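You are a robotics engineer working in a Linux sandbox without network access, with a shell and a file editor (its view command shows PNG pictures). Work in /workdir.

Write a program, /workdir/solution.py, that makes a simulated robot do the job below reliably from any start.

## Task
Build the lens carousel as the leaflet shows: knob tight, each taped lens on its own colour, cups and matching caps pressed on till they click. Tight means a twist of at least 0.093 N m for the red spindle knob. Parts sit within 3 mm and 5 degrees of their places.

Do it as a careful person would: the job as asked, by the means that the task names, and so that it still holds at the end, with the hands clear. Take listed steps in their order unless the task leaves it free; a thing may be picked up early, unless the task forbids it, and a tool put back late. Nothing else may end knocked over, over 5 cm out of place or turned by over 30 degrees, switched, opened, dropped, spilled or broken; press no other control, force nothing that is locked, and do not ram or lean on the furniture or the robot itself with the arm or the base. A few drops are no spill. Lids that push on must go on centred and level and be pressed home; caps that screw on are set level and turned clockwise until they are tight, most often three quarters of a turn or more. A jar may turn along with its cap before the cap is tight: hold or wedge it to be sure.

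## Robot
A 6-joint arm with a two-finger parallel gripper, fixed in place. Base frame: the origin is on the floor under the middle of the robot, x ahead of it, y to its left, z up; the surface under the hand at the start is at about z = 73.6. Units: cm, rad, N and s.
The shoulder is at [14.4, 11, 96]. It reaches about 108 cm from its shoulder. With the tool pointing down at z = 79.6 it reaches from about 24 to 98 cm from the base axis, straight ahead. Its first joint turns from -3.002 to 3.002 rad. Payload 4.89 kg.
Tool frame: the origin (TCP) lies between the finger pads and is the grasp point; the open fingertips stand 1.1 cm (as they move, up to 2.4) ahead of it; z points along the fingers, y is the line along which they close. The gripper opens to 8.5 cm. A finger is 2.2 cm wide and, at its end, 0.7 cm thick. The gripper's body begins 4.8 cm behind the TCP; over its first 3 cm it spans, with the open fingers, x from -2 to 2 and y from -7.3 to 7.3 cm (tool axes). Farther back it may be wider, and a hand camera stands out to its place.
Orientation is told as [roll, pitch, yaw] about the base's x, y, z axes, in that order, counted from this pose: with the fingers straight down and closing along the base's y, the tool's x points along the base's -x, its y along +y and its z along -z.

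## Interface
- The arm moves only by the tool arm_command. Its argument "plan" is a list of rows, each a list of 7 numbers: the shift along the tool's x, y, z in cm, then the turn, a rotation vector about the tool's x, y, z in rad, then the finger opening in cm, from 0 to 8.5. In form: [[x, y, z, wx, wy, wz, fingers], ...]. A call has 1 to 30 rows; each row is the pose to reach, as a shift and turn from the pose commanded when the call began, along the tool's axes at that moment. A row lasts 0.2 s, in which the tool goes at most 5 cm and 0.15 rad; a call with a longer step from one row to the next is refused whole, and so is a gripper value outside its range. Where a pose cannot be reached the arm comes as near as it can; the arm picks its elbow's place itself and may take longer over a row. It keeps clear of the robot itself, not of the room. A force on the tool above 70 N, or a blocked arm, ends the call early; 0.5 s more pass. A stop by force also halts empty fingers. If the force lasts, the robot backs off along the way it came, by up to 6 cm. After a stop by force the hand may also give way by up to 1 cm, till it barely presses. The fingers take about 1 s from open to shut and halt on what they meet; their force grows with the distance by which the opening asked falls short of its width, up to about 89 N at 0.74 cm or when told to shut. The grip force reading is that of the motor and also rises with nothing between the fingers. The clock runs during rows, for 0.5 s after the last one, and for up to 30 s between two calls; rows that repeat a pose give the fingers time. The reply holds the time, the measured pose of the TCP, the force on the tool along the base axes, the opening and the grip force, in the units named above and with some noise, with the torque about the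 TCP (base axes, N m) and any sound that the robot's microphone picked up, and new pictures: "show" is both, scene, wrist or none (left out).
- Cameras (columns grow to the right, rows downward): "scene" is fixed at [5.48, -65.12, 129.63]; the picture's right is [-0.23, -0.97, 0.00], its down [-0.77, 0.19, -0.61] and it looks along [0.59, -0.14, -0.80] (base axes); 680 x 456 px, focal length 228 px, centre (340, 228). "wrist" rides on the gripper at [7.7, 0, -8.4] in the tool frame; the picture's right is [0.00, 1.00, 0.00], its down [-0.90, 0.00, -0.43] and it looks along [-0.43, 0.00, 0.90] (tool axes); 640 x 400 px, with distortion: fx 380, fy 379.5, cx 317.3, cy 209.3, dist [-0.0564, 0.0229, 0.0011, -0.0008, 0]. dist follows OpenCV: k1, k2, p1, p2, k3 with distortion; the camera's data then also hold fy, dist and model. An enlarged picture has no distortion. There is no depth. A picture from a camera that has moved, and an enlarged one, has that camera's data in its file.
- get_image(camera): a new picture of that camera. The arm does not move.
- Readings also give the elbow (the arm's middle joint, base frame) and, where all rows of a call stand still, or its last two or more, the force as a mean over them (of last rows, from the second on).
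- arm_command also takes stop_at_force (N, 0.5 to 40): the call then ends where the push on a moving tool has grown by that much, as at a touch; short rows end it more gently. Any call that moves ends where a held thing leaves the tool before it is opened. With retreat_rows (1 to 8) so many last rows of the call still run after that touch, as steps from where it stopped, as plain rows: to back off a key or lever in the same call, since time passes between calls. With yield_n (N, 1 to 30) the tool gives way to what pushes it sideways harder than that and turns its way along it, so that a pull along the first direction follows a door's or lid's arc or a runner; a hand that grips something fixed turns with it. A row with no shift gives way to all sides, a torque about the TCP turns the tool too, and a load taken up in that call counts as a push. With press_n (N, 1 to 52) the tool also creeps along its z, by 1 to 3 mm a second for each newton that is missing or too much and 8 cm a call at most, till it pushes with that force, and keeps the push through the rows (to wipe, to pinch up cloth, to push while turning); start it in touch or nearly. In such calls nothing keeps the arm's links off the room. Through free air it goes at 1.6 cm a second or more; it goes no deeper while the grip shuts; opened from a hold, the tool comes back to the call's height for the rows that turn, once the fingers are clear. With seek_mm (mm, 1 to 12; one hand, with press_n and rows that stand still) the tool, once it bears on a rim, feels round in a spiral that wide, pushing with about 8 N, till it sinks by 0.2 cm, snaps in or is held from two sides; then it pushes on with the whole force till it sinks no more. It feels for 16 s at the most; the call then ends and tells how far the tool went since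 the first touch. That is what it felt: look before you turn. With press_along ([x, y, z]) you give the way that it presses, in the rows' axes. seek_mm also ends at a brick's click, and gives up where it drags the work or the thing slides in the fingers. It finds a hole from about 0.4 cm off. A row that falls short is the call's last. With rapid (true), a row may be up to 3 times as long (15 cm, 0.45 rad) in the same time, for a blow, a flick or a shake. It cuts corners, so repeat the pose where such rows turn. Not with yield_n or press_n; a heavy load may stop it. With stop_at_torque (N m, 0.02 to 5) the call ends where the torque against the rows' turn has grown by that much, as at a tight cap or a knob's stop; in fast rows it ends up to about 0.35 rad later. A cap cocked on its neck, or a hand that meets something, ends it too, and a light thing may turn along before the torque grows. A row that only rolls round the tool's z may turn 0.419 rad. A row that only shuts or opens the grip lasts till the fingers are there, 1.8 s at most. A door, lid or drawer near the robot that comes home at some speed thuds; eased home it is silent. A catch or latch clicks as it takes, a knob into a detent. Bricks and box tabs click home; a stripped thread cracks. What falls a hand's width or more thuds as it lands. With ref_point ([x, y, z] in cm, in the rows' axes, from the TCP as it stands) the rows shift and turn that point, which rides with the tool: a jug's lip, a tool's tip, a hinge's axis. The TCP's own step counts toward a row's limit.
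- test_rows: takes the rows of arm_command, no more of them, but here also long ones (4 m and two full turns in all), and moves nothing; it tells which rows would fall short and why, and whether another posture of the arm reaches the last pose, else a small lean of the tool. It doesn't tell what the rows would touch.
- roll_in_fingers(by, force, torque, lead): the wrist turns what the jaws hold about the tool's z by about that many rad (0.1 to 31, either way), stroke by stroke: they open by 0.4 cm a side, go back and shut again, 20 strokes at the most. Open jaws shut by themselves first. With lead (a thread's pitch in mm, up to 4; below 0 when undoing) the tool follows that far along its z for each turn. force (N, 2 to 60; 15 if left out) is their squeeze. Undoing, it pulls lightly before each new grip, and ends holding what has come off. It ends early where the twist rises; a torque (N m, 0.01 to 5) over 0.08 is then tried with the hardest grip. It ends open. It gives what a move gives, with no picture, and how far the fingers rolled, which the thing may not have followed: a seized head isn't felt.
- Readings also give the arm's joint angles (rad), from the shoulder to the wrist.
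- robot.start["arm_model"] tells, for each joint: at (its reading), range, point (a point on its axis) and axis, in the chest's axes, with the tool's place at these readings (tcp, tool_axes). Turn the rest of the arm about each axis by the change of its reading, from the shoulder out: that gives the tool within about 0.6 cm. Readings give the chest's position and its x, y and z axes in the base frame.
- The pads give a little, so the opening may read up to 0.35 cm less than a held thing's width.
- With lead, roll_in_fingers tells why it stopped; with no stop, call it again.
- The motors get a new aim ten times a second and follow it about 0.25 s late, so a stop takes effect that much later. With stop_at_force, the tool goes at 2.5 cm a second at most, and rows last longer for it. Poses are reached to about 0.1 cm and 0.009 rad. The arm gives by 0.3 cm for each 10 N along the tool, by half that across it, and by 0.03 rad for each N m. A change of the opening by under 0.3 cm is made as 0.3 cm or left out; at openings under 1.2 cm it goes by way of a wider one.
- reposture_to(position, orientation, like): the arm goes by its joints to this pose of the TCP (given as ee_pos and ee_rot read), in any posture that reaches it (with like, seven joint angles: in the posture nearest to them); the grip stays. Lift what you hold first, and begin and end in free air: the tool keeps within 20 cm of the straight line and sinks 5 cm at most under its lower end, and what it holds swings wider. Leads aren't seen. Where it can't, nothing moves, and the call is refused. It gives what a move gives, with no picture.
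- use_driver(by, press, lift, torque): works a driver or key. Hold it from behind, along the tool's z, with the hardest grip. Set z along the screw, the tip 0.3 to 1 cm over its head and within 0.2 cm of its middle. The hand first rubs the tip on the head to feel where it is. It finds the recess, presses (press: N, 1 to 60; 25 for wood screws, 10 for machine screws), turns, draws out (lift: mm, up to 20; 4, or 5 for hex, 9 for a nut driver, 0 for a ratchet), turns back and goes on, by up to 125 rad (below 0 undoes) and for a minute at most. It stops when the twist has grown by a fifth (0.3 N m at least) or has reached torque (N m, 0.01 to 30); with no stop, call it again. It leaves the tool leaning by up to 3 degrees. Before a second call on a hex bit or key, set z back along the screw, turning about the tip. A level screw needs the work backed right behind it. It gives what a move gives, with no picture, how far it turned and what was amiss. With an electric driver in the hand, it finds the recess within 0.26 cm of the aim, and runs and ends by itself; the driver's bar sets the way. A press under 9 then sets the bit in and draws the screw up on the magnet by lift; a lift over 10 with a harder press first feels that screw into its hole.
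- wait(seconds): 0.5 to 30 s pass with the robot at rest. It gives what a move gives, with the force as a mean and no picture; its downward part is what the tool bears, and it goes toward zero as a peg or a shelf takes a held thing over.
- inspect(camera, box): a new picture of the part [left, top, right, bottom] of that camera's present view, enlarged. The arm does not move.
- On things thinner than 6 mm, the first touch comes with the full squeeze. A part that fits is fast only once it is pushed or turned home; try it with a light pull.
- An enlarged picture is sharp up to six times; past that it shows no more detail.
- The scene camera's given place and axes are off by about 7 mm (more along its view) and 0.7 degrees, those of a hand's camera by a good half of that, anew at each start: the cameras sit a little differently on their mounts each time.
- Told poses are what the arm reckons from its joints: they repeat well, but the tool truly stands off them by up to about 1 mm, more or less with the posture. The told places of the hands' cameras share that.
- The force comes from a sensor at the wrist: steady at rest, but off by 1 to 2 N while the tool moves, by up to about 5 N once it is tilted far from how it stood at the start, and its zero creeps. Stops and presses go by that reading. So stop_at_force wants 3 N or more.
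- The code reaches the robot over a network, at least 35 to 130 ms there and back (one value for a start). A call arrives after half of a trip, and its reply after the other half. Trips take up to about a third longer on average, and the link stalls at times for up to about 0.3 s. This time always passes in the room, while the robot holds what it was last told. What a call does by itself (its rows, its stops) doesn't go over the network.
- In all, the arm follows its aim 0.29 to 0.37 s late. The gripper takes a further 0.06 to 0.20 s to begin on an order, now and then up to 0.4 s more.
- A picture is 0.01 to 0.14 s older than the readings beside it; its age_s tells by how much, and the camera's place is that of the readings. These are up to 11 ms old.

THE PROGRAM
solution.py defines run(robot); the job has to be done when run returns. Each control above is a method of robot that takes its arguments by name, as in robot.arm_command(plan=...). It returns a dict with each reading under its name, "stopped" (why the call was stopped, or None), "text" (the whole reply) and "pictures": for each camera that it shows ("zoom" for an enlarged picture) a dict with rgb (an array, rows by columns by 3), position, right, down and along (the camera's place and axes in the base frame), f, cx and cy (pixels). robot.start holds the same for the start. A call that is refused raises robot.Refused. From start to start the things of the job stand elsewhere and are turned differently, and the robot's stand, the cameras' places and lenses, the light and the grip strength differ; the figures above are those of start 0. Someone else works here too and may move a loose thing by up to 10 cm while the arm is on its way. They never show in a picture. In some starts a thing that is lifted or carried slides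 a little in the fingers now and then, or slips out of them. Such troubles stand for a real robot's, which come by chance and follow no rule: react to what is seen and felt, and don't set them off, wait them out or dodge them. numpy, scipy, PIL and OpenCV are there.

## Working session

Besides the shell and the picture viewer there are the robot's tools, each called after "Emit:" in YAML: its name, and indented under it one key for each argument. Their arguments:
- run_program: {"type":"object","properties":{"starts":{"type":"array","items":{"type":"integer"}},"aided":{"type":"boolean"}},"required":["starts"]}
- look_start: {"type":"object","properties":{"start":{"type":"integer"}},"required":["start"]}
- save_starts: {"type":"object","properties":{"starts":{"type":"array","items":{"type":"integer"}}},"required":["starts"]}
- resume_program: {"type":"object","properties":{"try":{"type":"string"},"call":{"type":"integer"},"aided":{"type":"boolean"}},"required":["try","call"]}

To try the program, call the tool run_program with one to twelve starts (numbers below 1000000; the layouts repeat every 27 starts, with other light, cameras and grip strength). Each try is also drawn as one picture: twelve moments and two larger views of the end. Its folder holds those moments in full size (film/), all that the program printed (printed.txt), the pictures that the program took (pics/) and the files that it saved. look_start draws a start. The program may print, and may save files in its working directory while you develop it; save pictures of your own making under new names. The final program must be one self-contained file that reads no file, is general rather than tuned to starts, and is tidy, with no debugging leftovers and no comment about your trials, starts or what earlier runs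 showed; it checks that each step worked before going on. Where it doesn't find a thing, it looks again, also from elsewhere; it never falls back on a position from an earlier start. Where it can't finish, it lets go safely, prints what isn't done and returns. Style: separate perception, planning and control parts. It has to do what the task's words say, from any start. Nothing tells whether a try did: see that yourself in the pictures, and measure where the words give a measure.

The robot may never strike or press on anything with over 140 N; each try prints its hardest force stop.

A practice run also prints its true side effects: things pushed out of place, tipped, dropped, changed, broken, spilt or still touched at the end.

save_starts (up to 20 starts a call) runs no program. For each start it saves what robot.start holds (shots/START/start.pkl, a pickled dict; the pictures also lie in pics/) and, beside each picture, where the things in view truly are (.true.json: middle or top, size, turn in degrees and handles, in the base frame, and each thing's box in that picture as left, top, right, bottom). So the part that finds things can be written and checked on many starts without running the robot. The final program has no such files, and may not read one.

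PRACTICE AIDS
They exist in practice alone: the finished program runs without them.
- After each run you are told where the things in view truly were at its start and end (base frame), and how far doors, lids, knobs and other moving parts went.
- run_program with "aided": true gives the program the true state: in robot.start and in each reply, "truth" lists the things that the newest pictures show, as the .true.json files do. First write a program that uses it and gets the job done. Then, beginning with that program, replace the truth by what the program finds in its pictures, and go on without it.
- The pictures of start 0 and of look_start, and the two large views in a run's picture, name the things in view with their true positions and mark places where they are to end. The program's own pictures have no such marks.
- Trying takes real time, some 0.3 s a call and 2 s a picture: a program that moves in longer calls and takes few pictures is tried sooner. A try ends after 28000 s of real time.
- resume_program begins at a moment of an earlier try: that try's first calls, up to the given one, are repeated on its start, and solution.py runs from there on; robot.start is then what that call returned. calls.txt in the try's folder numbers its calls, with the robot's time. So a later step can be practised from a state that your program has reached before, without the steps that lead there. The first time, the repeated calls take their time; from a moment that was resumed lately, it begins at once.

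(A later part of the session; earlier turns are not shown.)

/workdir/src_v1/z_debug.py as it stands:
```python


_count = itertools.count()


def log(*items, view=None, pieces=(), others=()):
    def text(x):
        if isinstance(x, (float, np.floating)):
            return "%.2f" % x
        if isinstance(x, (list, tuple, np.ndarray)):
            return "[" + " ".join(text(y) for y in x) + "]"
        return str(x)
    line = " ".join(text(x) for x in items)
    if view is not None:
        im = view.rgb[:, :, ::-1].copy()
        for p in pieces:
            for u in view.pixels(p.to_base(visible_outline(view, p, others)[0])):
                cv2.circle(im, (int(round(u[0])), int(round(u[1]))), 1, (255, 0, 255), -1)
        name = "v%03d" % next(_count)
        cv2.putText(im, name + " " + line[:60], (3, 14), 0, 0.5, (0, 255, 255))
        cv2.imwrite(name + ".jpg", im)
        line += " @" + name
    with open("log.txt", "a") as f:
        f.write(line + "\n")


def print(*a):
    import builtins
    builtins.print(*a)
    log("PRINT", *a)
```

View /workdir/tmp/m.png

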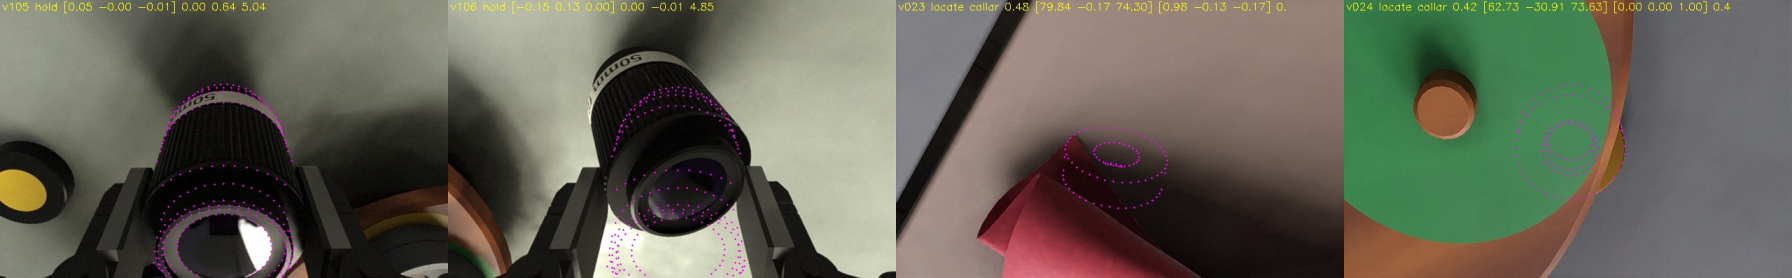

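```bash
cd /workdir && ls && wc -l src/* && cat src/t_job.py
```

```text
__pycache__
base.py
build.sh
cal0.py
dat.py
data
e1.py
e2.py
ed.py
exp.py
gather.py
holds.py
log.txt
mont.py
pics
prof0.py
runs
rv.py
shots
sol.py
solution.py
src
src_v1
start0
t1.py
t2.py
t3.py
t_cal.py
t_det.py
t_prof.py
t_prof2.py
t_room.py
tmp
vis.py
x.sh
    63 src/a_head.py
   235 src/b_kit.py
   221 src/c_view.py
   140 src/d_detect.py
    56 src/e_room.py
    55 src/f_held.py
   134 src/g_fallen.py
   328 src/m_plan.py
   164 src/p_control.py
   710 src/t_job.py
    72 src/z_debug.py
  2178 total
# --------------------------------------------------------------------------------------------
# The job
# --------------------------------------------------------------------------------------------

TOLD_TABLE = 73.6
SURVEY_HEIGHT = 30
SAFE_HEIGHT = 8.3
CARRY_HEIGHT = 1.5
KNOB_TWIST = 0.125
KNOB_LEAD_MM = 1.5
KNOB_TURNS = 5.6
TRIES = 10
SURE = 0.36


@dataclass(frozen=True)
class Seat:
    """Where a part goes.

    home and mouth: the height of its underside above the support's, at the end and on entering;
    press_at: for a part that clicks, the height on it where it is pressed.
    """
    shape: Shape
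    support: Piece
    home: float
    mouth: float
    press_at: float = None

    @property
    def place(self):
        return self.support.place + self.home * UP


class Bench:
    """What stands where."""

    def __init__(self):
        self.table = TOLD_TABLE
        self.loose, self.lost, self.built, self.discs = [], [], [], {}
        self.fixed = np.zeros((0, 4))
        self.ground = None

    def columns(self, without=None):
        pieces = [piece for piece in self.loose + self.built if piece is not without]
        return np.vstack([self.fixed] + [columns_of(piece) for piece in pieces])

    def lose(self, piece):
        self.loose = [other for other in self.loose if other is not piece]
        self.lost.append(piece)

    def fallen(self):
        return [piece for piece in self.loose if not piece.stands_on(self.table)]

    def way_out(self, piece):
        """The shift that takes a piece out from under the fitted platter, if it is under it."""
        for platter in self.built:
            depth = PLATTER.radius + 0.7 - apart(piece.rims(), platter.place).min()
            if platter.shape is PLATTER and piece.middle[2] < platter.place[2] and depth > 0:
                return depth * at_height(piece.middle - platter.place, 0) / apart(piece.middle, platter.place)
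        return None

    def move_carousel(self, shift, angle=0.0):
        axis = self.built[0].place
        for piece in self.built:
            piece.place = axis + shift + turn(angle * UP) @ (piece.place - axis)

    def angle_between(self, place, other):
        a, b = place - self.built[0].place, other - self.built[0].place
        return wrap(math.atan2(b[1], b[0]) - math.atan2(a[1], a[0]))

    def follow(self, piece, place):
        """Takes in that a piece of the carousel is found at this place."""
        if apart(piece.place, self.built[0].place) > 3:
            self.move_carousel(0, self.angle_between(piece.place, place))
        self.move_carousel(place - piece.place)


class Scout:
    """Takes the camera about and keeps the bench up to date."""

    def __init__(self, robot, arm, bench):
        self.robot, self.arm, self.linkage, self.bench = robot, arm, arm.linkage, bench
        self.mount = np.zeros(6)
        self.first_view = self.view_of(robot.start["pictures"]["wrist"])
        scene = robot.start["pictures"]["scene"]
        eye, along = np.array(scene["position"]), np.array(scene["along"])
        self.middle = self.linkage.bearing(eye + along * (TOLD_TABLE - eye[2]) / along[2])

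    def travel(self, goal):
        arm, bench = self.arm, self.bench
        arm.follow(high_route(self.linkage, arm.body(), bench.columns(), bench.table + SAFE_HEIGHT,
                              arm.pose, goal))

    def go_and_look(self, piece, pose):
        """Takes the camera close to a piece, with the hand turned as in the pose."""
        bench = self.bench
        self.arm.opening = FULL_OPEN
        self.travel(viewpoint(self.linkage, self.arm.body(), bench.columns(), bench.table + SAFE_HEIGHT,
                              piece.crown, pose.yaw, pose.lean))

    def view_of(self, picture):
        return View(picture, self.arm.tcp, self.arm.axes, self.arm.width, self.mount)

    def picture(self, hide=()):
        view = self.view_of(self.robot.get_image(camera="wrist")["pictures"]["wrist"])
        for piece in hide:
            view.cover(piece.rims())
        return view

    def close_up(self, point, reach):
        """An enlarged picture of what lies within reach of a point."""
        camera = self.first_view
        point = camera.tcp + camera.tool @ ((point - self.arm.tcp) @ self.arm.axes)
        half = min(reach * camera.scale(point), camera.size[1] / 2)
        middle = np.clip(camera.pixels(point), half, camera.size - half)
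        box = [float(value) for value in (*(middle - half), *(middle + half))]
        return self.view_of(self.robot.inspect(camera="wrist", box=box)["pictures"]["zoom"])

    def survey_pose(self, index, side=-1):
        bearing = self.middle + 0.11 * index
        tcp = self.linkage.spot(bearing, (62, 80)[index % 2], self.bench.table + SURVEY_HEIGHT)
        return Pose(tcp, bearing + side * math.pi / 2, -0.15)

    def calibrate(self):
        """Measures the camera's mount and the table's height on the first clear part in sight."""
        shapes = [CUP, RING, *CAP.values()]
        for index in sorted(range(-10, 11, 2), key=abs):
            if not self.linkage.reaches(self.survey_pose(index)):
                continue
            self.arm.glide(self.survey_pose(index))
            marks = choose(spot(self.picture(), shapes, self.bench.table), KIT, SURE)
            handy = self.linkage.spot(self.middle + 0.1, 62, 0)
            for mark in sorted(marks, key=lambda piece: apart(piece.place, handy))[:2]:
                if apart(mark.place, self.linkage.shoulder) < 76 and self.calibrate_on(mark):
                    return
        raise Setback("no part was seen well enough to check the camera on")

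    def calibrate_on(self, mark):
        views = []
        for twist, lean, *offset in [(-1.9, 0, 3, 0, 14), (0, 0, 3, 0, 27), (0, 0, 3, 0, 12),
                                     (0, 0, 3, 9, 13), (0, 0, 3, -9, 13), (0, 0.35, 2, 0, 14),
                                     (1.5, -0.45, 2, 0, 16), (1.5, 0, 2, 0, 13)]:
            yaw = self.linkage.bearing(mark.place) + twist
            pose = Pose(mark.middle - tool_axes(yaw, lean) @ offset, yaw, lean)
            if self.linkage.reaches(pose):
                self.arm.glide(pose)
                if not views:
                    mark = slide_to_fit(self.picture(), mark, 2.0)[0]
                views.append(self.close_up(mark.middle, 4.6))
        if len(views) < 7:
            return False
        mount, (mark,), scores = calibrate(views, [mark])
        log("cal", mount[:3], mount[3:] * 1000, mark.place, mark.shape.name, scores)
        if len(scores) < len(views) or min(scores) < 0.3 or np.median(scores) < 0.45:
            return False
        self.mount, self.bench.table = mount, mark.place[2]
        self.first_view.correct(mount)
        return True

    def survey(self):
        """Sweeps over the table, and again the other way round, till the whole kit is found."""
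        views, candidates, found = [], [], []
        for side, margin in ((-1, 0.4), (1, 1.2)):
            for indices in (range(0, -14, -1), range(1, 14)):
                for pose in (self.survey_pose(index, side) for index in indices):
                    bearings = [self.linkage.bearing(piece.place) for piece in candidates if piece.score > 0.5]
                    bearings.append(self.middle)
                    if not min(bearings) - margin < self.linkage.bearing(pose.tcp) < max(bearings) + margin:
                        break
                    if self.linkage.reaches(pose):
                        self.travel(pose)
                        views.append(self.picture())
                        candidates += spot(views[-1], dict.fromkeys(KIT), self.bench.table)
            found = choose([weigh(views, piece) for piece in distinct(candidates)], KIT)
            if len(found) == len(KIT) and min(piece.score for piece in found) > SURE:
                break
        log("survey", len(views), [(p.shape.name[:8], p.score) for p in found])
        return found

    def map_room(self):
        """Looks outward along the table for the leaflet and whatever else stands up from it."""
        bench, views = self.bench, []
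        bearings = [self.linkage.bearing(place) for place in bench.ground]
        for bearing in np.arange(max(bearings) + 0.1, min(bearings) - 0.1, -0.16):
            pose = Pose(self.linkage.spot(bearing, 64, bench.table + SURVEY_HEIGHT), bearing, 0.6)
            if self.linkage.reaches(pose):
                self.travel(pose)
                views.append(self.picture())
        cloud = raised_points(views, bench.table, bench.loose + bench.built)
        points = np.vstack([cloud, leaning_boards(cloud, bench.table)])
        points = points[np.argsort(-points[:, 2])]
        points = points[np.unique(np.round(points[:, :2]), axis=0, return_index=True)[1]]
        bench.fixed = np.column_stack([points, np.full(len(points), 0.4)])
        log("room", len(cloud), len(points))

    def take_stock(self):
        bench = self.bench
        found = self.survey()
        if not any(piece.shape is FOOT for piece in found):
            raise Setback("the foot was not found")
        bench.built = [piece for piece in found if piece.shape is FOOT]
        bench.loose = [piece for piece in found if piece.shape is not FOOT]
        bench.ground = np.array([piece.place for piece in found])
        unseen = Counter(KIT) - Counter(piece.shape for piece in found)
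        bench.lost = [Piece(shape, bench.ground.mean(0)) for shape in unseen.elements()]
        self.map_room()

    def refresh(self, view):
        """Follows standing parts that have been moved, as far as this view shows them."""
        bench = self.bench
        doubtful = [piece for piece in bench.loose
                    if piece.stands_on(bench.table) and is_missing(view, piece, self.hiding(piece))]
        settled = [piece for piece in bench.loose + bench.built if piece not in doubtful]
        shapes = [piece.shape for piece in doubtful]
        fresh = [piece for piece in spot(view, dict.fromkeys(shapes), bench.table)
                 if not any(overlap(piece, other) for other in settled)]
        for piece in choose(fresh, shapes, 0.42):
            stale = min((old for old in doubtful if old.shape is piece.shape),
                        key=lambda old: apart(old.place, piece.place))
            if 0.3 < apart(stale.place, piece.place) < 14:
                log("moved", stale.shape.name, stale.place, piece.place, piece.score)
                stale.place = piece.place
            doubtful.remove(stale)

    def look_closely(self, piece):
        view = self.close_up(piece.crown - 0.5 * UP, min(max(piece.shape.radius, 3) + 1.5, 5.5))
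        if self.arm.hold:
            view.cover(self.arm.held.rims())
        return view

    def hiding(self, piece):
        """The known pieces that may hide some of this one."""
        near = neighbours(piece, self.bench.loose + self.bench.built, 7)
        return [other for other in near if other.crown[2] > piece.rims()[:, 2].min() + 0.1]

    def fix(self, view, piece, reach=0.6):
        """The exact place of a piece in a close-up, or None where it isn't there."""
        others = self.hiding(piece)
        found = pin_down(view, piece, reach, others)
        paint = paint_score(view, found, others)
        log("fix", piece.shape.name, found.place, found.place - piece.place, found.score, paint, view=view, pieces=[found], others=others)
        enough = 0.33 if piece.axes[2, 2] > 0.99 else 0.23
        return found.place if found.score * (0.7 + 0.3 * paint) > enough else None

    def confirm(self, piece):
        """Makes sure that a loose part is what and where it is thought to be."""
        view = self.look_closely(piece)
        kin = [other for other in self.bench.loose if other.shape is not piece.shape
               and any({piece.shape, other.shape} <= set(kind.values()) for kind in (LENS, CAP))]
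        likest = max([piece] + kin, key=lambda other: examine(
            view, replace(piece, shape=other.shape), 0.6, self.hiding(piece))[0].score)
        if likest is not piece and self.fix(view, replace(piece, shape=likest.shape)) is not None:
            piece.shape, likest.shape = likest.shape, piece.shape
            raise Setback(f"the {piece.shape.name} was taken for the {likest.shape.name}")
        place = self.fix(view, piece)
        if place is None:
            self.bench.lose(piece)
            raise Setback(f"the {piece.shape.name} is not where it was")
        piece.place = place

    def check_hold(self):
        """Looks how the part sits in the fingers; tells whether it has slid."""
        arm, before = self.arm, self.arm.hold
        view = self.close_up(arm.held.middle, max(before.shape.width, before.shape.height) / 2 + 1.5)
        hold, score = measure_hold(view, before)
        log("hold", hold.offset - arm.hold.offset, hold.lean - arm.hold.lean, score, arm.width, view=view, pieces=[hold.piece(arm.tcp, arm.axes)])
        if score < 0.25:
            raise Setback(f"the {hold.shape.name} sits badly in the fingers")
        arm.hold = hold
        return np.linalg.norm(hold.offset - before.offset) > 0.3 or abs(hold.lean - before.lean) > 0.04

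    def check_seat(self, seat):
        """Looks past the held part whether its seat is still there."""
        if is_missing(self.look_closely(seat.support), seat.support, self.hiding(seat.support)):
            raise Setback(f"the {seat.support.shape.name} has moved")

    def overviews(self, point):
        """Pictures of the surroundings of a point from above, each from another side."""
        bearing, distance = self.linkage.bearing(point), apart(point, self.linkage.shoulder)
        tcp = self.linkage.spot(bearing, np.clip(distance, 42, 84), self.bench.table + SURVEY_HEIGHT)
        self.arm.opening = FULL_OPEN
        for twist in (0, -1.7, 1.7):
            self.travel(self.linkage.within_reach(Pose(tcp, bearing + twist, -0.05)))
            yield self.picture()

    def search(self, lost):
        """Guesses for a lost part: round where it was last, then farther and farther off."""
        bench, searched = self.bench, []
        for point in [lost.middle, *sorted(bench.ground, key=lambda place: apart(place, lost.middle))]:
            if all(apart(point, other) > 12 for other in searched):
                searched.append(point)
                views = list(self.overviews(point))
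                for view in views:
                    self.refresh(view)
< truncated lines 343-423 >
..."Takes parts up, carries them and lays them down."""

    def __init__(self, arm, bench, scout):
        self.arm, self.bench, self.scout, self.linkage = arm, bench, scout, arm.linkage
        self.shunned = []

    def planner(self, without=None):
        return Planner(self.linkage, self.bench.table, self.bench.columns(without), self.shunned)

    def stance(self, hold, place, rise):
        return need(self.planner().stance(hold, place, rise)[1], f"set the {hold.shape.name} in")

    def pick(self, piece, plan):
        """Looks closely at a part, takes it as plan() says and lifts it."""
        arm, scout, shape = self.arm, self.scout, piece.shape
        hold, pose = need(plan(), f"take the {shape.name}")
        for _ in range(2):
            scout.go_and_look(piece, pose)
            thought = piece.place
            scout.refresh(scout.picture(self.bench.built))
            hold, pose = need(plan(), f"take the {shape.name}")
            if piece.place is thought:
                break
        self.reach_for(piece, pose)
        offset = (piece.place - arm.tcp) @ arm.axes
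        arm.grip(shape.width - SQUEEZE)
        if abs(arm.width - shape.width + 0.1) > 0.35:
            self.bench.lose(piece)
            raise Setback(f"the fingers missed the {shape.name}")
        if (shift := self.bench.way_out(piece)) is not None:
            arm.glide(arm.pose.shifted(shift + 0.1 * UP), 0.4)
        if not arm.lift(CARRY_HEIGHT):
            raise Setback(f"the {shape.name} is held fast")
        arm.hold = replace(hold, offset=offset * [1, 0, 1])
        self.bench.loose.remove(piece)
        arm.nudge(np.zeros(3))
        scout.check_hold()

    def reach_for(self, piece, pose):
        """Lowers the open fingers round a part, looking on the way whether it is still there."""
        arm, scout = self.arm, self.scout
        relative = pose.shifted(-piece.place)
        scout.confirm(piece)
        arm.opening = piece.shape.width + FINGER_GAP
        hover = piece.crown[2] + 1.2 - self.linkage.points(pose, arm.body())[:, 2].min()
        scout.travel(relative.shifted(piece.place + max(hover, 7) * UP))
        blocked = arm.feel_down(arm.tcp[2] - pose.tcp[2] - hover, slow=0)
        if not blocked:
            scout.confirm(piece)
            arm.glide(relative.shifted(piece.place + hover * UP))
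            blocked = arm.feel_down(arm.tcp[2] - pose.tcp[2], slow=0.45)
        log("grasp", arm.tcp, pose.yaw, pose.lean, self.linkage.posture(pose), blocked)
        if blocked and arm.tcp[2] > pose.tcp[2] + 0.25:
            self.bench.lose(piece)
            raise Setback(f"the fingers met something on the way to the {piece.shape.name}")

    def carry(self, plan):
        """Takes the held part to the pose that plan() gives, planning anew whenever it slides."""
        arm, bench = self.arm, self.bench
        for _ in range(6):
            goal = plan()
            log("carry", goal.tcp, goal.yaw, goal.lean, self.linkage.posture(goal))
            track = bare_track(arm.hold.shape.radius, bench.columns(), bench.ground, arm.tcp, goal.tcp)
            route = low_route(self.linkage, arm.body(), bench.columns(), bench.table + CARRY_HEIGHT,
                              arm.pose, goal, track)
            for leg in np.array_split(route, math.ceil(len(route) / 24)):
                arm.follow(leg)
                if self.scout.check_hold():
                    break
            else:
                return
        raise Setback(f"the {arm.hold.shape.name} keeps sliding in the fingers")

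    def let_go(self):
        arm = self.arm
        arm.hold = None
        arm.grip(max(arm.opening, arm.width + FINGER_GAP * (arm.opening < arm.width - 0.3)))
        arm.glide(self.linkage.within_reach(arm.pose.shifted(4 * UP)), 1.5)

    def set_down(self):
        """Lays the held part on a free place of the table."""
        arm, bench, planner = self.arm, self.bench, self.planner()
        if arm.hold.shape is not PLATTER:
            planner.columns = np.vstack([planner.columns, [*bench.built[0].place + UP, PLATTER.radius + 1]])
        spots = planner.free_spots(arm.hold.shape, arm.tcp, bench.ground)
        self.carry(lambda: need(planner.rest(arm.hold, spots), "lay the part down").shifted(CARRY_HEIGHT * UP))
        arm.feel_down(CARRY_HEIGHT + 0.7, slow=1.4)
        piece = arm.held
        if piece.stands_on(bench.table):
            bench.loose.append(Piece(piece.shape, at_height(piece.place, bench.table)))
        else:
            bench.lose(piece)
        self.let_go()

    def shift_aside(self, piece):
        log("shift aside", piece.shape.name)
        way = Planner.grasp if piece.stands_on(self.bench.table) else Planner.rescue
        self.pick(piece, lambda: way(self.planner(piece), piece))
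        self.set_down()

    def free_hand(self):
        arm = self.arm
        if arm.dropped:
            self.bench.lose(arm.dropped)
            arm.dropped = None
        if arm.hold:
            self.scout.check_hold()
            self.set_down()
        else:
            self.let_go()

    def tidy(self):
        """Finds what is lost and stands up what has fallen."""
        for _ in range(12):
            if self.bench.lost:
                if self.bench.discs and neighbours(self.bench.lost[0], self.bench.built, 2):
                    self.scout.find_carousel()
                self.scout.find_lost()
            elif self.bench.fallen():
                self.shift_aside(max(self.bench.fallen(), key=lambda piece: piece.middle[2]))
            else:
                return
        raise Setback("a fallen part would not stand")

    def withdraw(self):
        bearing = self.linkage.bearing(self.arm.tcp)
        pose = Pose(self.linkage.spot(bearing, 60, self.bench.table + SURVEY_HEIGHT), bearing, 0)
        self.scout.travel(self.linkage.within_reach(pose))


class Job:
    """Takes the leaflet's steps, checks each, and tries again where one goes wrong."""

    def __init__(self, robot):
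        self.robot, self.arm, self.bench = robot, Arm(robot), Bench()
        self.scout = Scout(robot, self.arm, self.bench)
        self.handler = Handler(self.arm, self.bench, self.scout)
        self.to_do = [shape for shape in KIT if shape is not FOOT]

    def build(self):
        bench = self.bench
        self.arm.find_swing(self.scout.middle, bench.table + SURVEY_HEIGHT)
        self.persist(self.scout.calibrate)
        self.persist(self.scout.take_stock)
        ring = self.fit(Seat(RING, bench.built[0], 1.6, 7.4))
        platter = self.fit(Seat(PLATTER, ring, 1.2, 5.8))
        self.persist(self.scout.find_carousel)
        collar = self.fit(Seat(COLLAR, platter, 3.8, 4.6))
        self.fit(Seat(KNOB, collar, 0.8, 1.8))
        self.persist(self.scout.find_carousel)
        cups = {c: self.fit(Seat(CUP, bench.discs[c], 0.0, 0.82, press_at=1.0)) for c in COLOURS}
        lenses = {c: self.fit(Seat(LENS[c], cups[c], 1.0, 2.1)) for c in COLOURS}
        for c in COLOURS:
            self.fit(Seat(CAP[c], lenses[c], LENS[c].height - 0.8, LENS[c].height, press_at=1.15))

    def persist(self, step):
        """Tries a step till it works, putting things to rights after each setback."""
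        self.handler.shunned = []
        for attempt in range(TRIES):
            try:
                if attempt:
                    self.handler.free_hand()
                self.handler.tidy()
                return step()
            except (Setback, self.robot.Refused) as setback:
                if attempt == TRIES - 1:
                    raise
                print(f"Trying again: {setback}.")
                self.handler.shunned.append(self.arm.pose.yaw)

    def fit(self, seat):
        log("== fit", seat.shape.name, self.arm.reply["clock"], job=self)
        piece = self.persist(lambda: self.put_in(seat))
        self.bench.built.append(piece)
        if seat.press_at and not self.arm.clicked:
            self.persist(lambda: self.press_home(piece, seat.press_at))
        self.to_do.remove(seat.shape)
        return piece

    def put_in(self, seat):
        arm, bench, handler = self.arm, self.bench, self.handler
        if seat.shape is PLATTER:
            self.make_room()
        rise = max(p.top[2] for p in bench.built if apart(p.place, seat.place) < 1) + 1.2 - seat.place[2]
        piece = min((piece for piece in bench.loose if piece.shape is seat.shape),
                    key=lambda piece: apart(piece.place, bench.built[0].place))
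        most_lean = self.most_lean(seat, rise)

        def plan():
            return handler.planner(piece).grasp(piece, seat.place, rise, most_lean)

        if plan() is None:
            handler.shift_aside(piece)
            handler.tidy()
            piece = bench.loose[-1]
        hold, _ = need(plan(), f"bring the {seat.shape.name} to its place")
        self.scout.sight(seat.support, lambda: handler.stance(hold, seat.place, rise))
        handler.pick(piece, plan)
        handler.carry(lambda: handler.stance(arm.hold, seat.place, rise).shifted(rise * UP))
        arm.glide(arm.hold.pose(seat.place + rise * UP, arm.pose.yaw), 1.0)
        self.scout.check_seat(seat)
        arm.centre(seat.place)
        if seat.shape is KNOB:
            self.screw_on(seat)
        else:
            self.lower_in(seat)
        handler.let_go()
        return self.check_fitted(seat)

    def most_lean(self, seat, rise):
        """Low parts are held upright enough for a sure grip, as far as the seat allows."""
        if seat.shape is KNOB:
            return 0.0
        if seat.shape.height > 3:
            return 0.62
        return max(self.handler.planner().least_lean(seat.shape, seat.place, rise) + 0.1, 0.26)

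    def make_room(self):
        """Moves away the parts that the platter would cover or hem in."""
        for piece in list(self.bench.loose):
            room = 3.6 if piece.shape in CAP.values() else piece.shape.radius + 0.8
            if piece.shape is not PLATTER and apart(piece.place, self.bench.built[0].place) < PLATTER.radius + room:
                self.handler.shift_aside(piece)

    def lower_in(self, seat):
        """Lowers the part into its seat, feeling round where it catches."""
        arm, home = self.arm, seat.place[2]
        start = seat.support.place[2] + seat.mouth + 0.3
        near = home + (0.4 if seat.press_at else 0.25)
        arm.clicked = False
        for offset in [np.zeros(3), *(0.08 * heading(np.arange(4) * math.pi / 2 + arm.pose.yaw))]:
            if arm.feel_down(arm.held.place[2] - start, slow=0.3):
                break
            arm.centre(seat.place + offset)
            if not arm.feel_down(0.75) or arm.press(lambda: arm.held.place[2] < max(near, start - 0.8), 12):
                if arm.held.place[2] > near:
                    arm.feel_down(arm.held.place[2] - home + 0.5, slow=1.0)
                arm.press(lambda: arm.held.place[2] < near, 12)
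            log("down", arm.held.place - seat.place, arm.load, arm.clicked)
            entered = arm.clicked or home - 0.4 < arm.held.place[2] < near
            arm.ease_off()
            if entered:
                return
            arm.glide(arm.pose.shifted((start - arm.held.place[2]) * UP), 0.5)
            self.scout.check_hold()
            arm.glide(arm.hold.pose(at_height(seat.place, start), arm.pose.yaw), 0.5)
        raise Setback(f"the {seat.shape.name} did not go in")

    def press_home(self, piece, height):
        """Presses on the part's middle with the shut fingertips till it clicks."""
        arm, handler = self.arm, self.handler

        def stance():
            return need(handler.planner().poke(piece.shape, piece.place + height * UP),
                        f"press the {piece.shape.name}")

        self.scout.sight(piece, stance)
        pose = stance()
        arm.grip(0)
        self.scout.travel(pose.shifted(2.4 * UP))
        arm.nudge(np.zeros(3))
        arm.rest_force = arm.force
        arm.feel_down(2.8, slow=1.0)
        if arm.tcp[2] < pose.tcp[2] + 0.7:
            arm.press(lambda: arm.clicked, 62)
        log("pressed", arm.tcp - pose.tcp, pose.lean, arm.load, arm.clicked)
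        arm.ease_off()
        arm.glide(pose.shifted(3.5 * UP), 1.0)
        if not arm.clicked:
            raise Setback(f"the {piece.shape.name} did not click")

    def screw_on(self, seat):
        """Sets the knob on the thread, runs it down and tests that it is tight."""
        arm, hold = self.arm, self.arm.hold
        if abs(hold.lean) > 0.05 or abs(hold.offset[0]) > 0.2:
            raise Setback("the knob sits askew in the fingers")
        arm.feel_down(arm.held.place[2] - seat.support.place[2] - seat.mouth - 0.3, slow=0.3)
        arm.centre(seat.place)
        if not arm.feel_down(0.9, slow=0.9, limit=4):
            raise Setback("the knob did not meet the spindle")
        arm.hold, turns = None, 0.0
        for _ in range(10):
            angle, stuck = arm.roll(20, KNOB_LEAD_MM)
            turns += angle / (2 * math.pi)
            if stuck and self.knob_holds(seat, max(KNOB_TURNS - turns, 0) * KNOB_LEAD_MM / 10):
                if turns > KNOB_TURNS - 1.2:
                    return
                arm.roll(-min(2 * math.pi * turns + 3, 31), KNOB_LEAD_MM)
                break
            if turns > 2 * KNOB_TURNS:
                break
        self.bench.lose(hold.piece(arm.tcp, arm.axes))
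        raise Setback("the knob did not run down its thread")

    def knob_holds(self, seat, height):
        """Takes the knob anew at that height above its seat; tells whether it stands the twist."""
        arm = self.arm
        arm.grip(KNOB.width + FINGER_GAP)
        arm.glide(planned_hold(KNOB, 0).pose(at_height(arm.tcp, seat.place[2] + height),
                                             self.arm.linkage.bearing(seat.place)))
        arm.grip(KNOB.width - SQUEEZE)
        holds = abs(arm.width - KNOB.width) < 0.4 and arm.twist_test(KNOB_TWIST)
        arm.grip(KNOB.width + FINGER_GAP)
        return holds

    def check_fitted(self, seat):
        piece = Piece(seat.shape, seat.place)
        self.bench.built.append(piece)
        try:
            self.scout.sight(piece, lambda: self.arm.pose)
        except Setback:
            self.bench.lose(piece)
            raise
        finally:
            self.bench.built.remove(piece)
        return piece

    def stand_down(self):
        """Empties the hand safely and takes it clear."""
        for _ in range(3):
            try:
                self.handler.free_hand()
                self.handler.withdraw()
                return
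            except (Setback, self.robot.Refused) as setback:
                print(f"The hand is not clear yet: {setback}.")


def run(robot):
    job = Job(robot)
    try:
        job.build()
        print("The carousel is built.")
    except (Setback, robot.Refused) as setback:
        print(f"Stopped, as {setback}. Not done: {', '.join(shape.name for shape in job.to_do)}.")
    job.stand_down()
```

```bash
cd /workdir && sed -n 340,426p src/t_job.py; cat src/p_control.py src/z_debug.py
```

```text
            bench.move_carousel(0, min((bench.angle_between(bench.discs["blue"].place, place)
                                        for place in places), key=abs))
        tall = [piece for piece in bench.built if piece.top[2] > places[0, 2] + 1]
        discs = score > 0.15 and name_discs([self.close_up(place, 3.6) for place in places], places, tall)
        if discs and bench.discs:
            bench.move_carousel(0, bench.angle_between(bench.discs["blue"].place, discs["blue"].place))
        elif discs:
            bench.discs = discs
            bench.built += discs.values()
        return bool(discs)

    def sight(self, piece, stance):
        """Measures a piece of the carousel, with the hand turned as stance() says, or else crosswise."""
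        def seen_from(pose):
            self.go_and_look(piece, pose)
            place = self.fix(self.look_closely(piece), piece, 1.0)
            if place is not None:
                self.bench.follow(piece, place)
            return place is not None

        if not seen_from(stance()):
            self.find_carousel()
            pose = stance()
            crosswise = Pose(pose.tcp, pose.yaw + math.copysign(1.5, self.linkage.posture(pose)[2]), 0)
            if not (seen_from(pose) or seen_from(crosswise)):
                raise Setback(f"the {piece.shape.name} was not seen in its place")


def need(plan, purpose):
    if plan is None:
        raise Setback(f"there is no way to {purpose}")
    return plan


class Handler:
    """Takes parts up, carries them and lays them down."""

    def __init__(self, arm, bench, scout):
        self.arm, self.bench, self.scout, self.linkage = arm, bench, scout, arm.linkage
        self.shunned = []

    def planner(self, without=None):
        return Planner(self.linkage, self.bench.table, self.bench.columns(without), self.shunned)

    def stance(self, hold, place, rise):
        return need(self.planner().stance(hold, place, rise)[1], f"set the {hold.shape.name} in")

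    def pick(self, piece, plan):
        """Looks closely at a part, takes it as plan() says and lifts it."""
        arm, scout, shape = self.arm, self.scout, piece.shape
        hold, pose = need(plan(), f"take the {shape.name}")
        for _ in range(2):
            scout.go_and_look(piece, pose)
            thought = piece.place
            scout.refresh(scout.picture(self.bench.built))
            hold, pose = need(plan(), f"take the {shape.name}")
            if piece.place is thought:
                break
        self.reach_for(piece, pose)
        offset = (piece.place - arm.tcp) @ arm.axes
        arm.grip(shape.width - SQUEEZE)
        if abs(arm.width - shape.width + 0.1) > 0.35:
            self.bench.lose(piece)
            raise Setback(f"the fingers missed the {shape.name}")
        if (shift := self.bench.way_out(piece)) is not None:
            arm.glide(arm.pose.shifted(shift + 0.1 * UP), 0.4)
        if not arm.lift(CARRY_HEIGHT):
            raise Setback(f"the {shape.name} is held fast")
        arm.hold = replace(hold, offset=offset * [1, 0, 1])
        self.bench.loose.remove(piece)
        arm.nudge(np.zeros(3))
        scout.check_hold()

    def reach_for(self, piece, pose):
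        """Lowers the open fingers round a part, looking on the way whether it is still there."""
        arm, scout = self.arm, self.scout
        relative = pose.shifted(-piece.place)
        scout.confirm(piece)
        arm.opening = piece.shape.width + FINGER_GAP
        hover = piece.crown[2] + 1.2 - self.linkage.points(pose, arm.body())[:, 2].min()
        scout.travel(relative.shifted(piece.place + max(hover, 7) * UP))
        blocked = arm.feel_down(arm.tcp[2] - pose.tcp[2] - hover, slow=0)
        if not blocked:
            scout.confirm(piece)
            arm.glide(relative.shifted(piece.place + hover * UP))
            blocked = arm.feel_down(arm.tcp[2] - pose.tcp[2], slow=0.45)
        log("grasp", arm.tcp, pose.yaw, pose.lean, self.linkage.posture(pose), blocked)
# --------------------------------------------------------------------------------------------
# Control
# --------------------------------------------------------------------------------------------

SQUEEZE = 0.8
GIVE = np.array([0.012, 0.012, 0.032])


class Arm:
    """Moves the hand and keeps its latest readings."""

    def __init__(self, robot):
        self.robot, self.linkage = robot, Linkage(robot.start)
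        self.opening, self.hold, self.dropped, self.clicked = FULL_OPEN, None, None, False
        self.note(robot.start)
        self.rest_force = self.force

    def note(self, reply):
        self.reply = reply
        self.tcp = np.array(reply["ee_pos"], float)
        self.axes = Rotation.from_euler("xyz", reply["ee_rot"]).as_matrix() @ tool_axes(0, 0)
        self.width = reply["gripper_width"]
        self.force = np.array(reply.get("mean force", reply["contact_force"]), float)
        self.clicked |= any(word in str(reply.get("heard")) for word in ("snap", "click"))

    @property
    def pose(self):
        return Pose(self.tcp, math.atan2(-self.axes[0, 1], self.axes[1, 1]),
                    math.atan2(-self.axes[2, 0], -self.axes[2, 2]))

    @property
    def held(self):
        return self.hold.piece(self.tcp, self.axes)

    @property
    def load(self):
        return self.force - self.rest_force

    def body(self):
        """Points on the hand and on what it holds, in the tool frame."""
        if self.hold is None:
            return hand_points(self.opening)
        return np.vstack([hand_points(self.width), self.hold.piece(np.zeros(3), np.eye(3)).rims()])

    def row(self, shift, axes=None):
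        spin = np.zeros(3) if axes is None else Rotation.from_matrix(self.axes.T @ axes).as_rotvec()
        return [float(value) for value in (*(np.asarray(shift) @ self.axes), *spin, self.opening)]

    def send(self, rows, **options):
        """Runs rows; tells whether they were stopped early."""
        self.note(self.robot.arm_command(plan=rows, **options))
        stopped, fell_short = self.reply["stopped"], "out of reach" in self.reply["text"]
        log("  stop:", stopped, self.tcp, self.width, self.reply.get("heard")) if stopped and "asked" not in stopped and "touch" not in stopped else None
        if self.hold and stopped:
            self.note(self.robot.wait(seconds=0.5))
        if self.hold and self.width < self.hold.shape.width - 0.5:
            self.dropped, self.hold = self.held, None
            raise Setback(f"the {self.dropped.shape.name} slipped out of the fingers")
        if fell_short:
            self.linkage.keep_off(self.pose)
            raise Setback("a pose was out of reach")
        return bool(stopped)

    def follow(self, poses):
        poses = list(poses)
        while poses:
            rows = []
            while poses and len(rows) < 30:
                row = self.row(poses[0].tcp - self.tcp, poses[0].axes)
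                if rows and np.linalg.norm(row[3:6]) > 2.8:
                    break
                rows.append(row)
                poses.pop(0)
            if self.send(rows):
                raise Setback("the arm was stopped on its way")

    def glide(self, goal, stride=4.0):
        self.follow(self.linkage.line(self.pose, goal, stride) + [goal])

    def nudge(self, shift):
        self.send([self.row(shift)] * 3)

    def grip(self, opening):
        self.opening = min(opening, FULL_OPEN)
        self.send([self.row(np.zeros(3))] * 2)

    def find_swing(self, bearing, height):
        """Narrows the first joint's range to where the arm clears the robot's own stand."""
        linkage = self.linkage
        self.glide(Pose(linkage.spot(bearing, 60, height), bearing, 0))
        for end, side in enumerate((-1, 1)):
            free, blocked = 0.0, 1.5
            for _ in range(7):
                trial = (free + blocked) / 2
                poses = [Pose(linkage.spot(angle, 60, height - 6), angle, 0)
                         for angle in np.linspace(bearing, bearing + side * trial, 8)]
                reply = self.robot.test_rows(plan=[self.row(p.tcp - self.tcp, p.axes) for p in poses])
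                free, blocked = (free, trial) if "fall short" in reply["text"] else (trial, blocked)
            linkage.swing[end] = linkage.joints(self.pose)[0] + side * (free - 0.025)
        log("swing", linkage.swing)

    def feel_down(self, distance, slow=0.8, limit=5):
        """Goes straight down, the last bit slowly; tells whether it touched something."""
        if distance < 0.02:
            return False
        quick = max(distance - slow, 0)
        depths = [*np.linspace(0, quick, min(math.ceil(quick / 0.5), 16) + 1)[1:],
                  *np.linspace(quick, distance, math.ceil((distance - quick) / 0.15) + 1)[1:]]
        return self.send([self.row(-depth * UP) for depth in depths + [distance] * 2], stop_at_force=limit)

    def centre(self, place):
        """Brings the held part over a place; the joints stick a little, so it eases them to and fro."""
        out = self.linkage.bearing(self.tcp)
        sway = heading(out) + heading(out + math.pi / 2)
        for attempt in range(10):
            error = at_height(place - self.held.place, 0)
            if np.linalg.norm(error) < 0.02 + 0.003 * attempt:
                break
            shift = error * (1.0 if np.linalg.norm(error) > 0.1 else 0.6)
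            self.send([self.row(shift + size * sway) for size in (0.13, -0.1, 0.07, -0.04, 0, 0, 0)])
        self.rest_force = self.force

    def press(self, done, limit):
        """Pushes down in small steps, giving way sideways, till done() or the force limit."""
        for _ in range(40):
            if done() or self.load[2] > limit:
                break
            self.nudge(at_height(GIVE * self.load, -0.15))
        return done()

    def ease_off(self):
        for _ in range(6):
            if np.linalg.norm(self.load) < 3:
                break
            self.nudge(GIVE * self.load)

    def lift(self, distance):
        """Raises what is gripped; where that is held fast, it goes back and tells so."""
        start = self.pose
        fast = self.send([self.row(rise * UP) for rise in np.linspace(0, distance, 5)[1:]], stop_at_force=10)
        if fast:
            self.glide(start, 0.3)
        return not fast

    def roll(self, angle, lead):
        """Screws what is between the fingers; tells how far they rolled and whether it stuck."""
        self.note(self.robot.roll_in_fingers(by=angle, force=15, torque=0.08, lead=math.copysign(lead, angle)))
        log("rolled", self.tcp, self.reply["stopped"], self.reply.get("fingers rolled"), self.width)
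        return self.reply.get("fingers rolled", 0.0), bool(self.reply["stopped"])

    def twist_test(self, enough):
        """Turns what is gripped slowly clockwise; tells whether it stood enough torque for long."""
        self.nudge(np.zeros(3))
        rest, torques = self.reply["moment"][2], [0.0]
        for _ in range(36):
            self.send([self.row(np.zeros(3), self.axes @ turn(0.025 * UP))] * 3)
            torques.append(self.reply["moment"][2] - rest)
            if torques[-1] > 2 * enough or min(torques[-13:]) > enough:
                log("twist", rest, torques)
                return True
        log("twist", rest, torques)
        return False




_count = itertools.count()


_calls = [0]
_SHAPES = {s.name: s for s in KIT + list(DISC.values())}


class _Counting:
    def __init__(self, robot):
        self._r, self.start, self.Refused = robot, robot.start, robot.Refused

    def __getattr__(self, name):
        def call(**k):
            _calls[0] += 1
            return getattr(self._r, name)(**k)
        return call


def _dump(job):
    import pickle
    class P(pickle.Pickler):
        def persistent_id(self, o):
            return o.name if isinstance(o, Shape) else None
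    def pc(p):
        return (p.shape.name, p.place, p.axes)
    b = job.bench
    start = {k: v for k, v in job.robot.start.items() if k not in ("text", "truth")}
    start["pictures"] = {n: {k: (v.shape if k == "rgb" else v) for k, v in p.items()} for n, p in start["pictures"].items()}
    state = dict(start=start, mount=job.scout.mount, swing=job.arm.linkage.swing, table=b.table, fixed=b.fixed.astype(np.float32),
                 ground=b.ground, loose=[pc(p) for p in b.loose], built=[pc(p) for p in b.built], to_do=[s.name for s in job.to_do])
    with open("state%d.pkl" % _calls[0], "wb") as f:
        P(f).dump(state)


_run = run


def run(robot):
    _run(_Counting(robot))


def log(*items, view=None, pieces=(), others=(), job=None):
    if job is not None:
        _dump(job)
        items += ("call", _calls[0])

    def text(x):
        if isinstance(x, (float, np.floating)):
            return "%.2f" % x
            return "[" + " ".join(text(y) for y in x) + "]"
        return str(x)
    line = " ".join(text(x) for x in items)
    if view is not None:
        im = view.rgb[:, :, ::-1].copy()
        for p in pieces:
            for u in view.pixels(p.to_base(visible_outline(view, p, others)[0])):
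                cv2.circle(im, (int(round(u[0])), int(round(u[1]))), 1, (255, 0, 255), -1)
        name = "v%03d" % next(_count)
        cv2.putText(im, name + " " + line[:60], (3, 14), 0, 0.5, (0, 255, 255))
        cv2.imwrite(name + ".jpg", im)
        line += " @" + name
    with open("log.txt", "a") as f:
        f.write(line + "\n")


def print(*a):
    import builtins
    builtins.print(*a)
    log("PRINT", *a)
```

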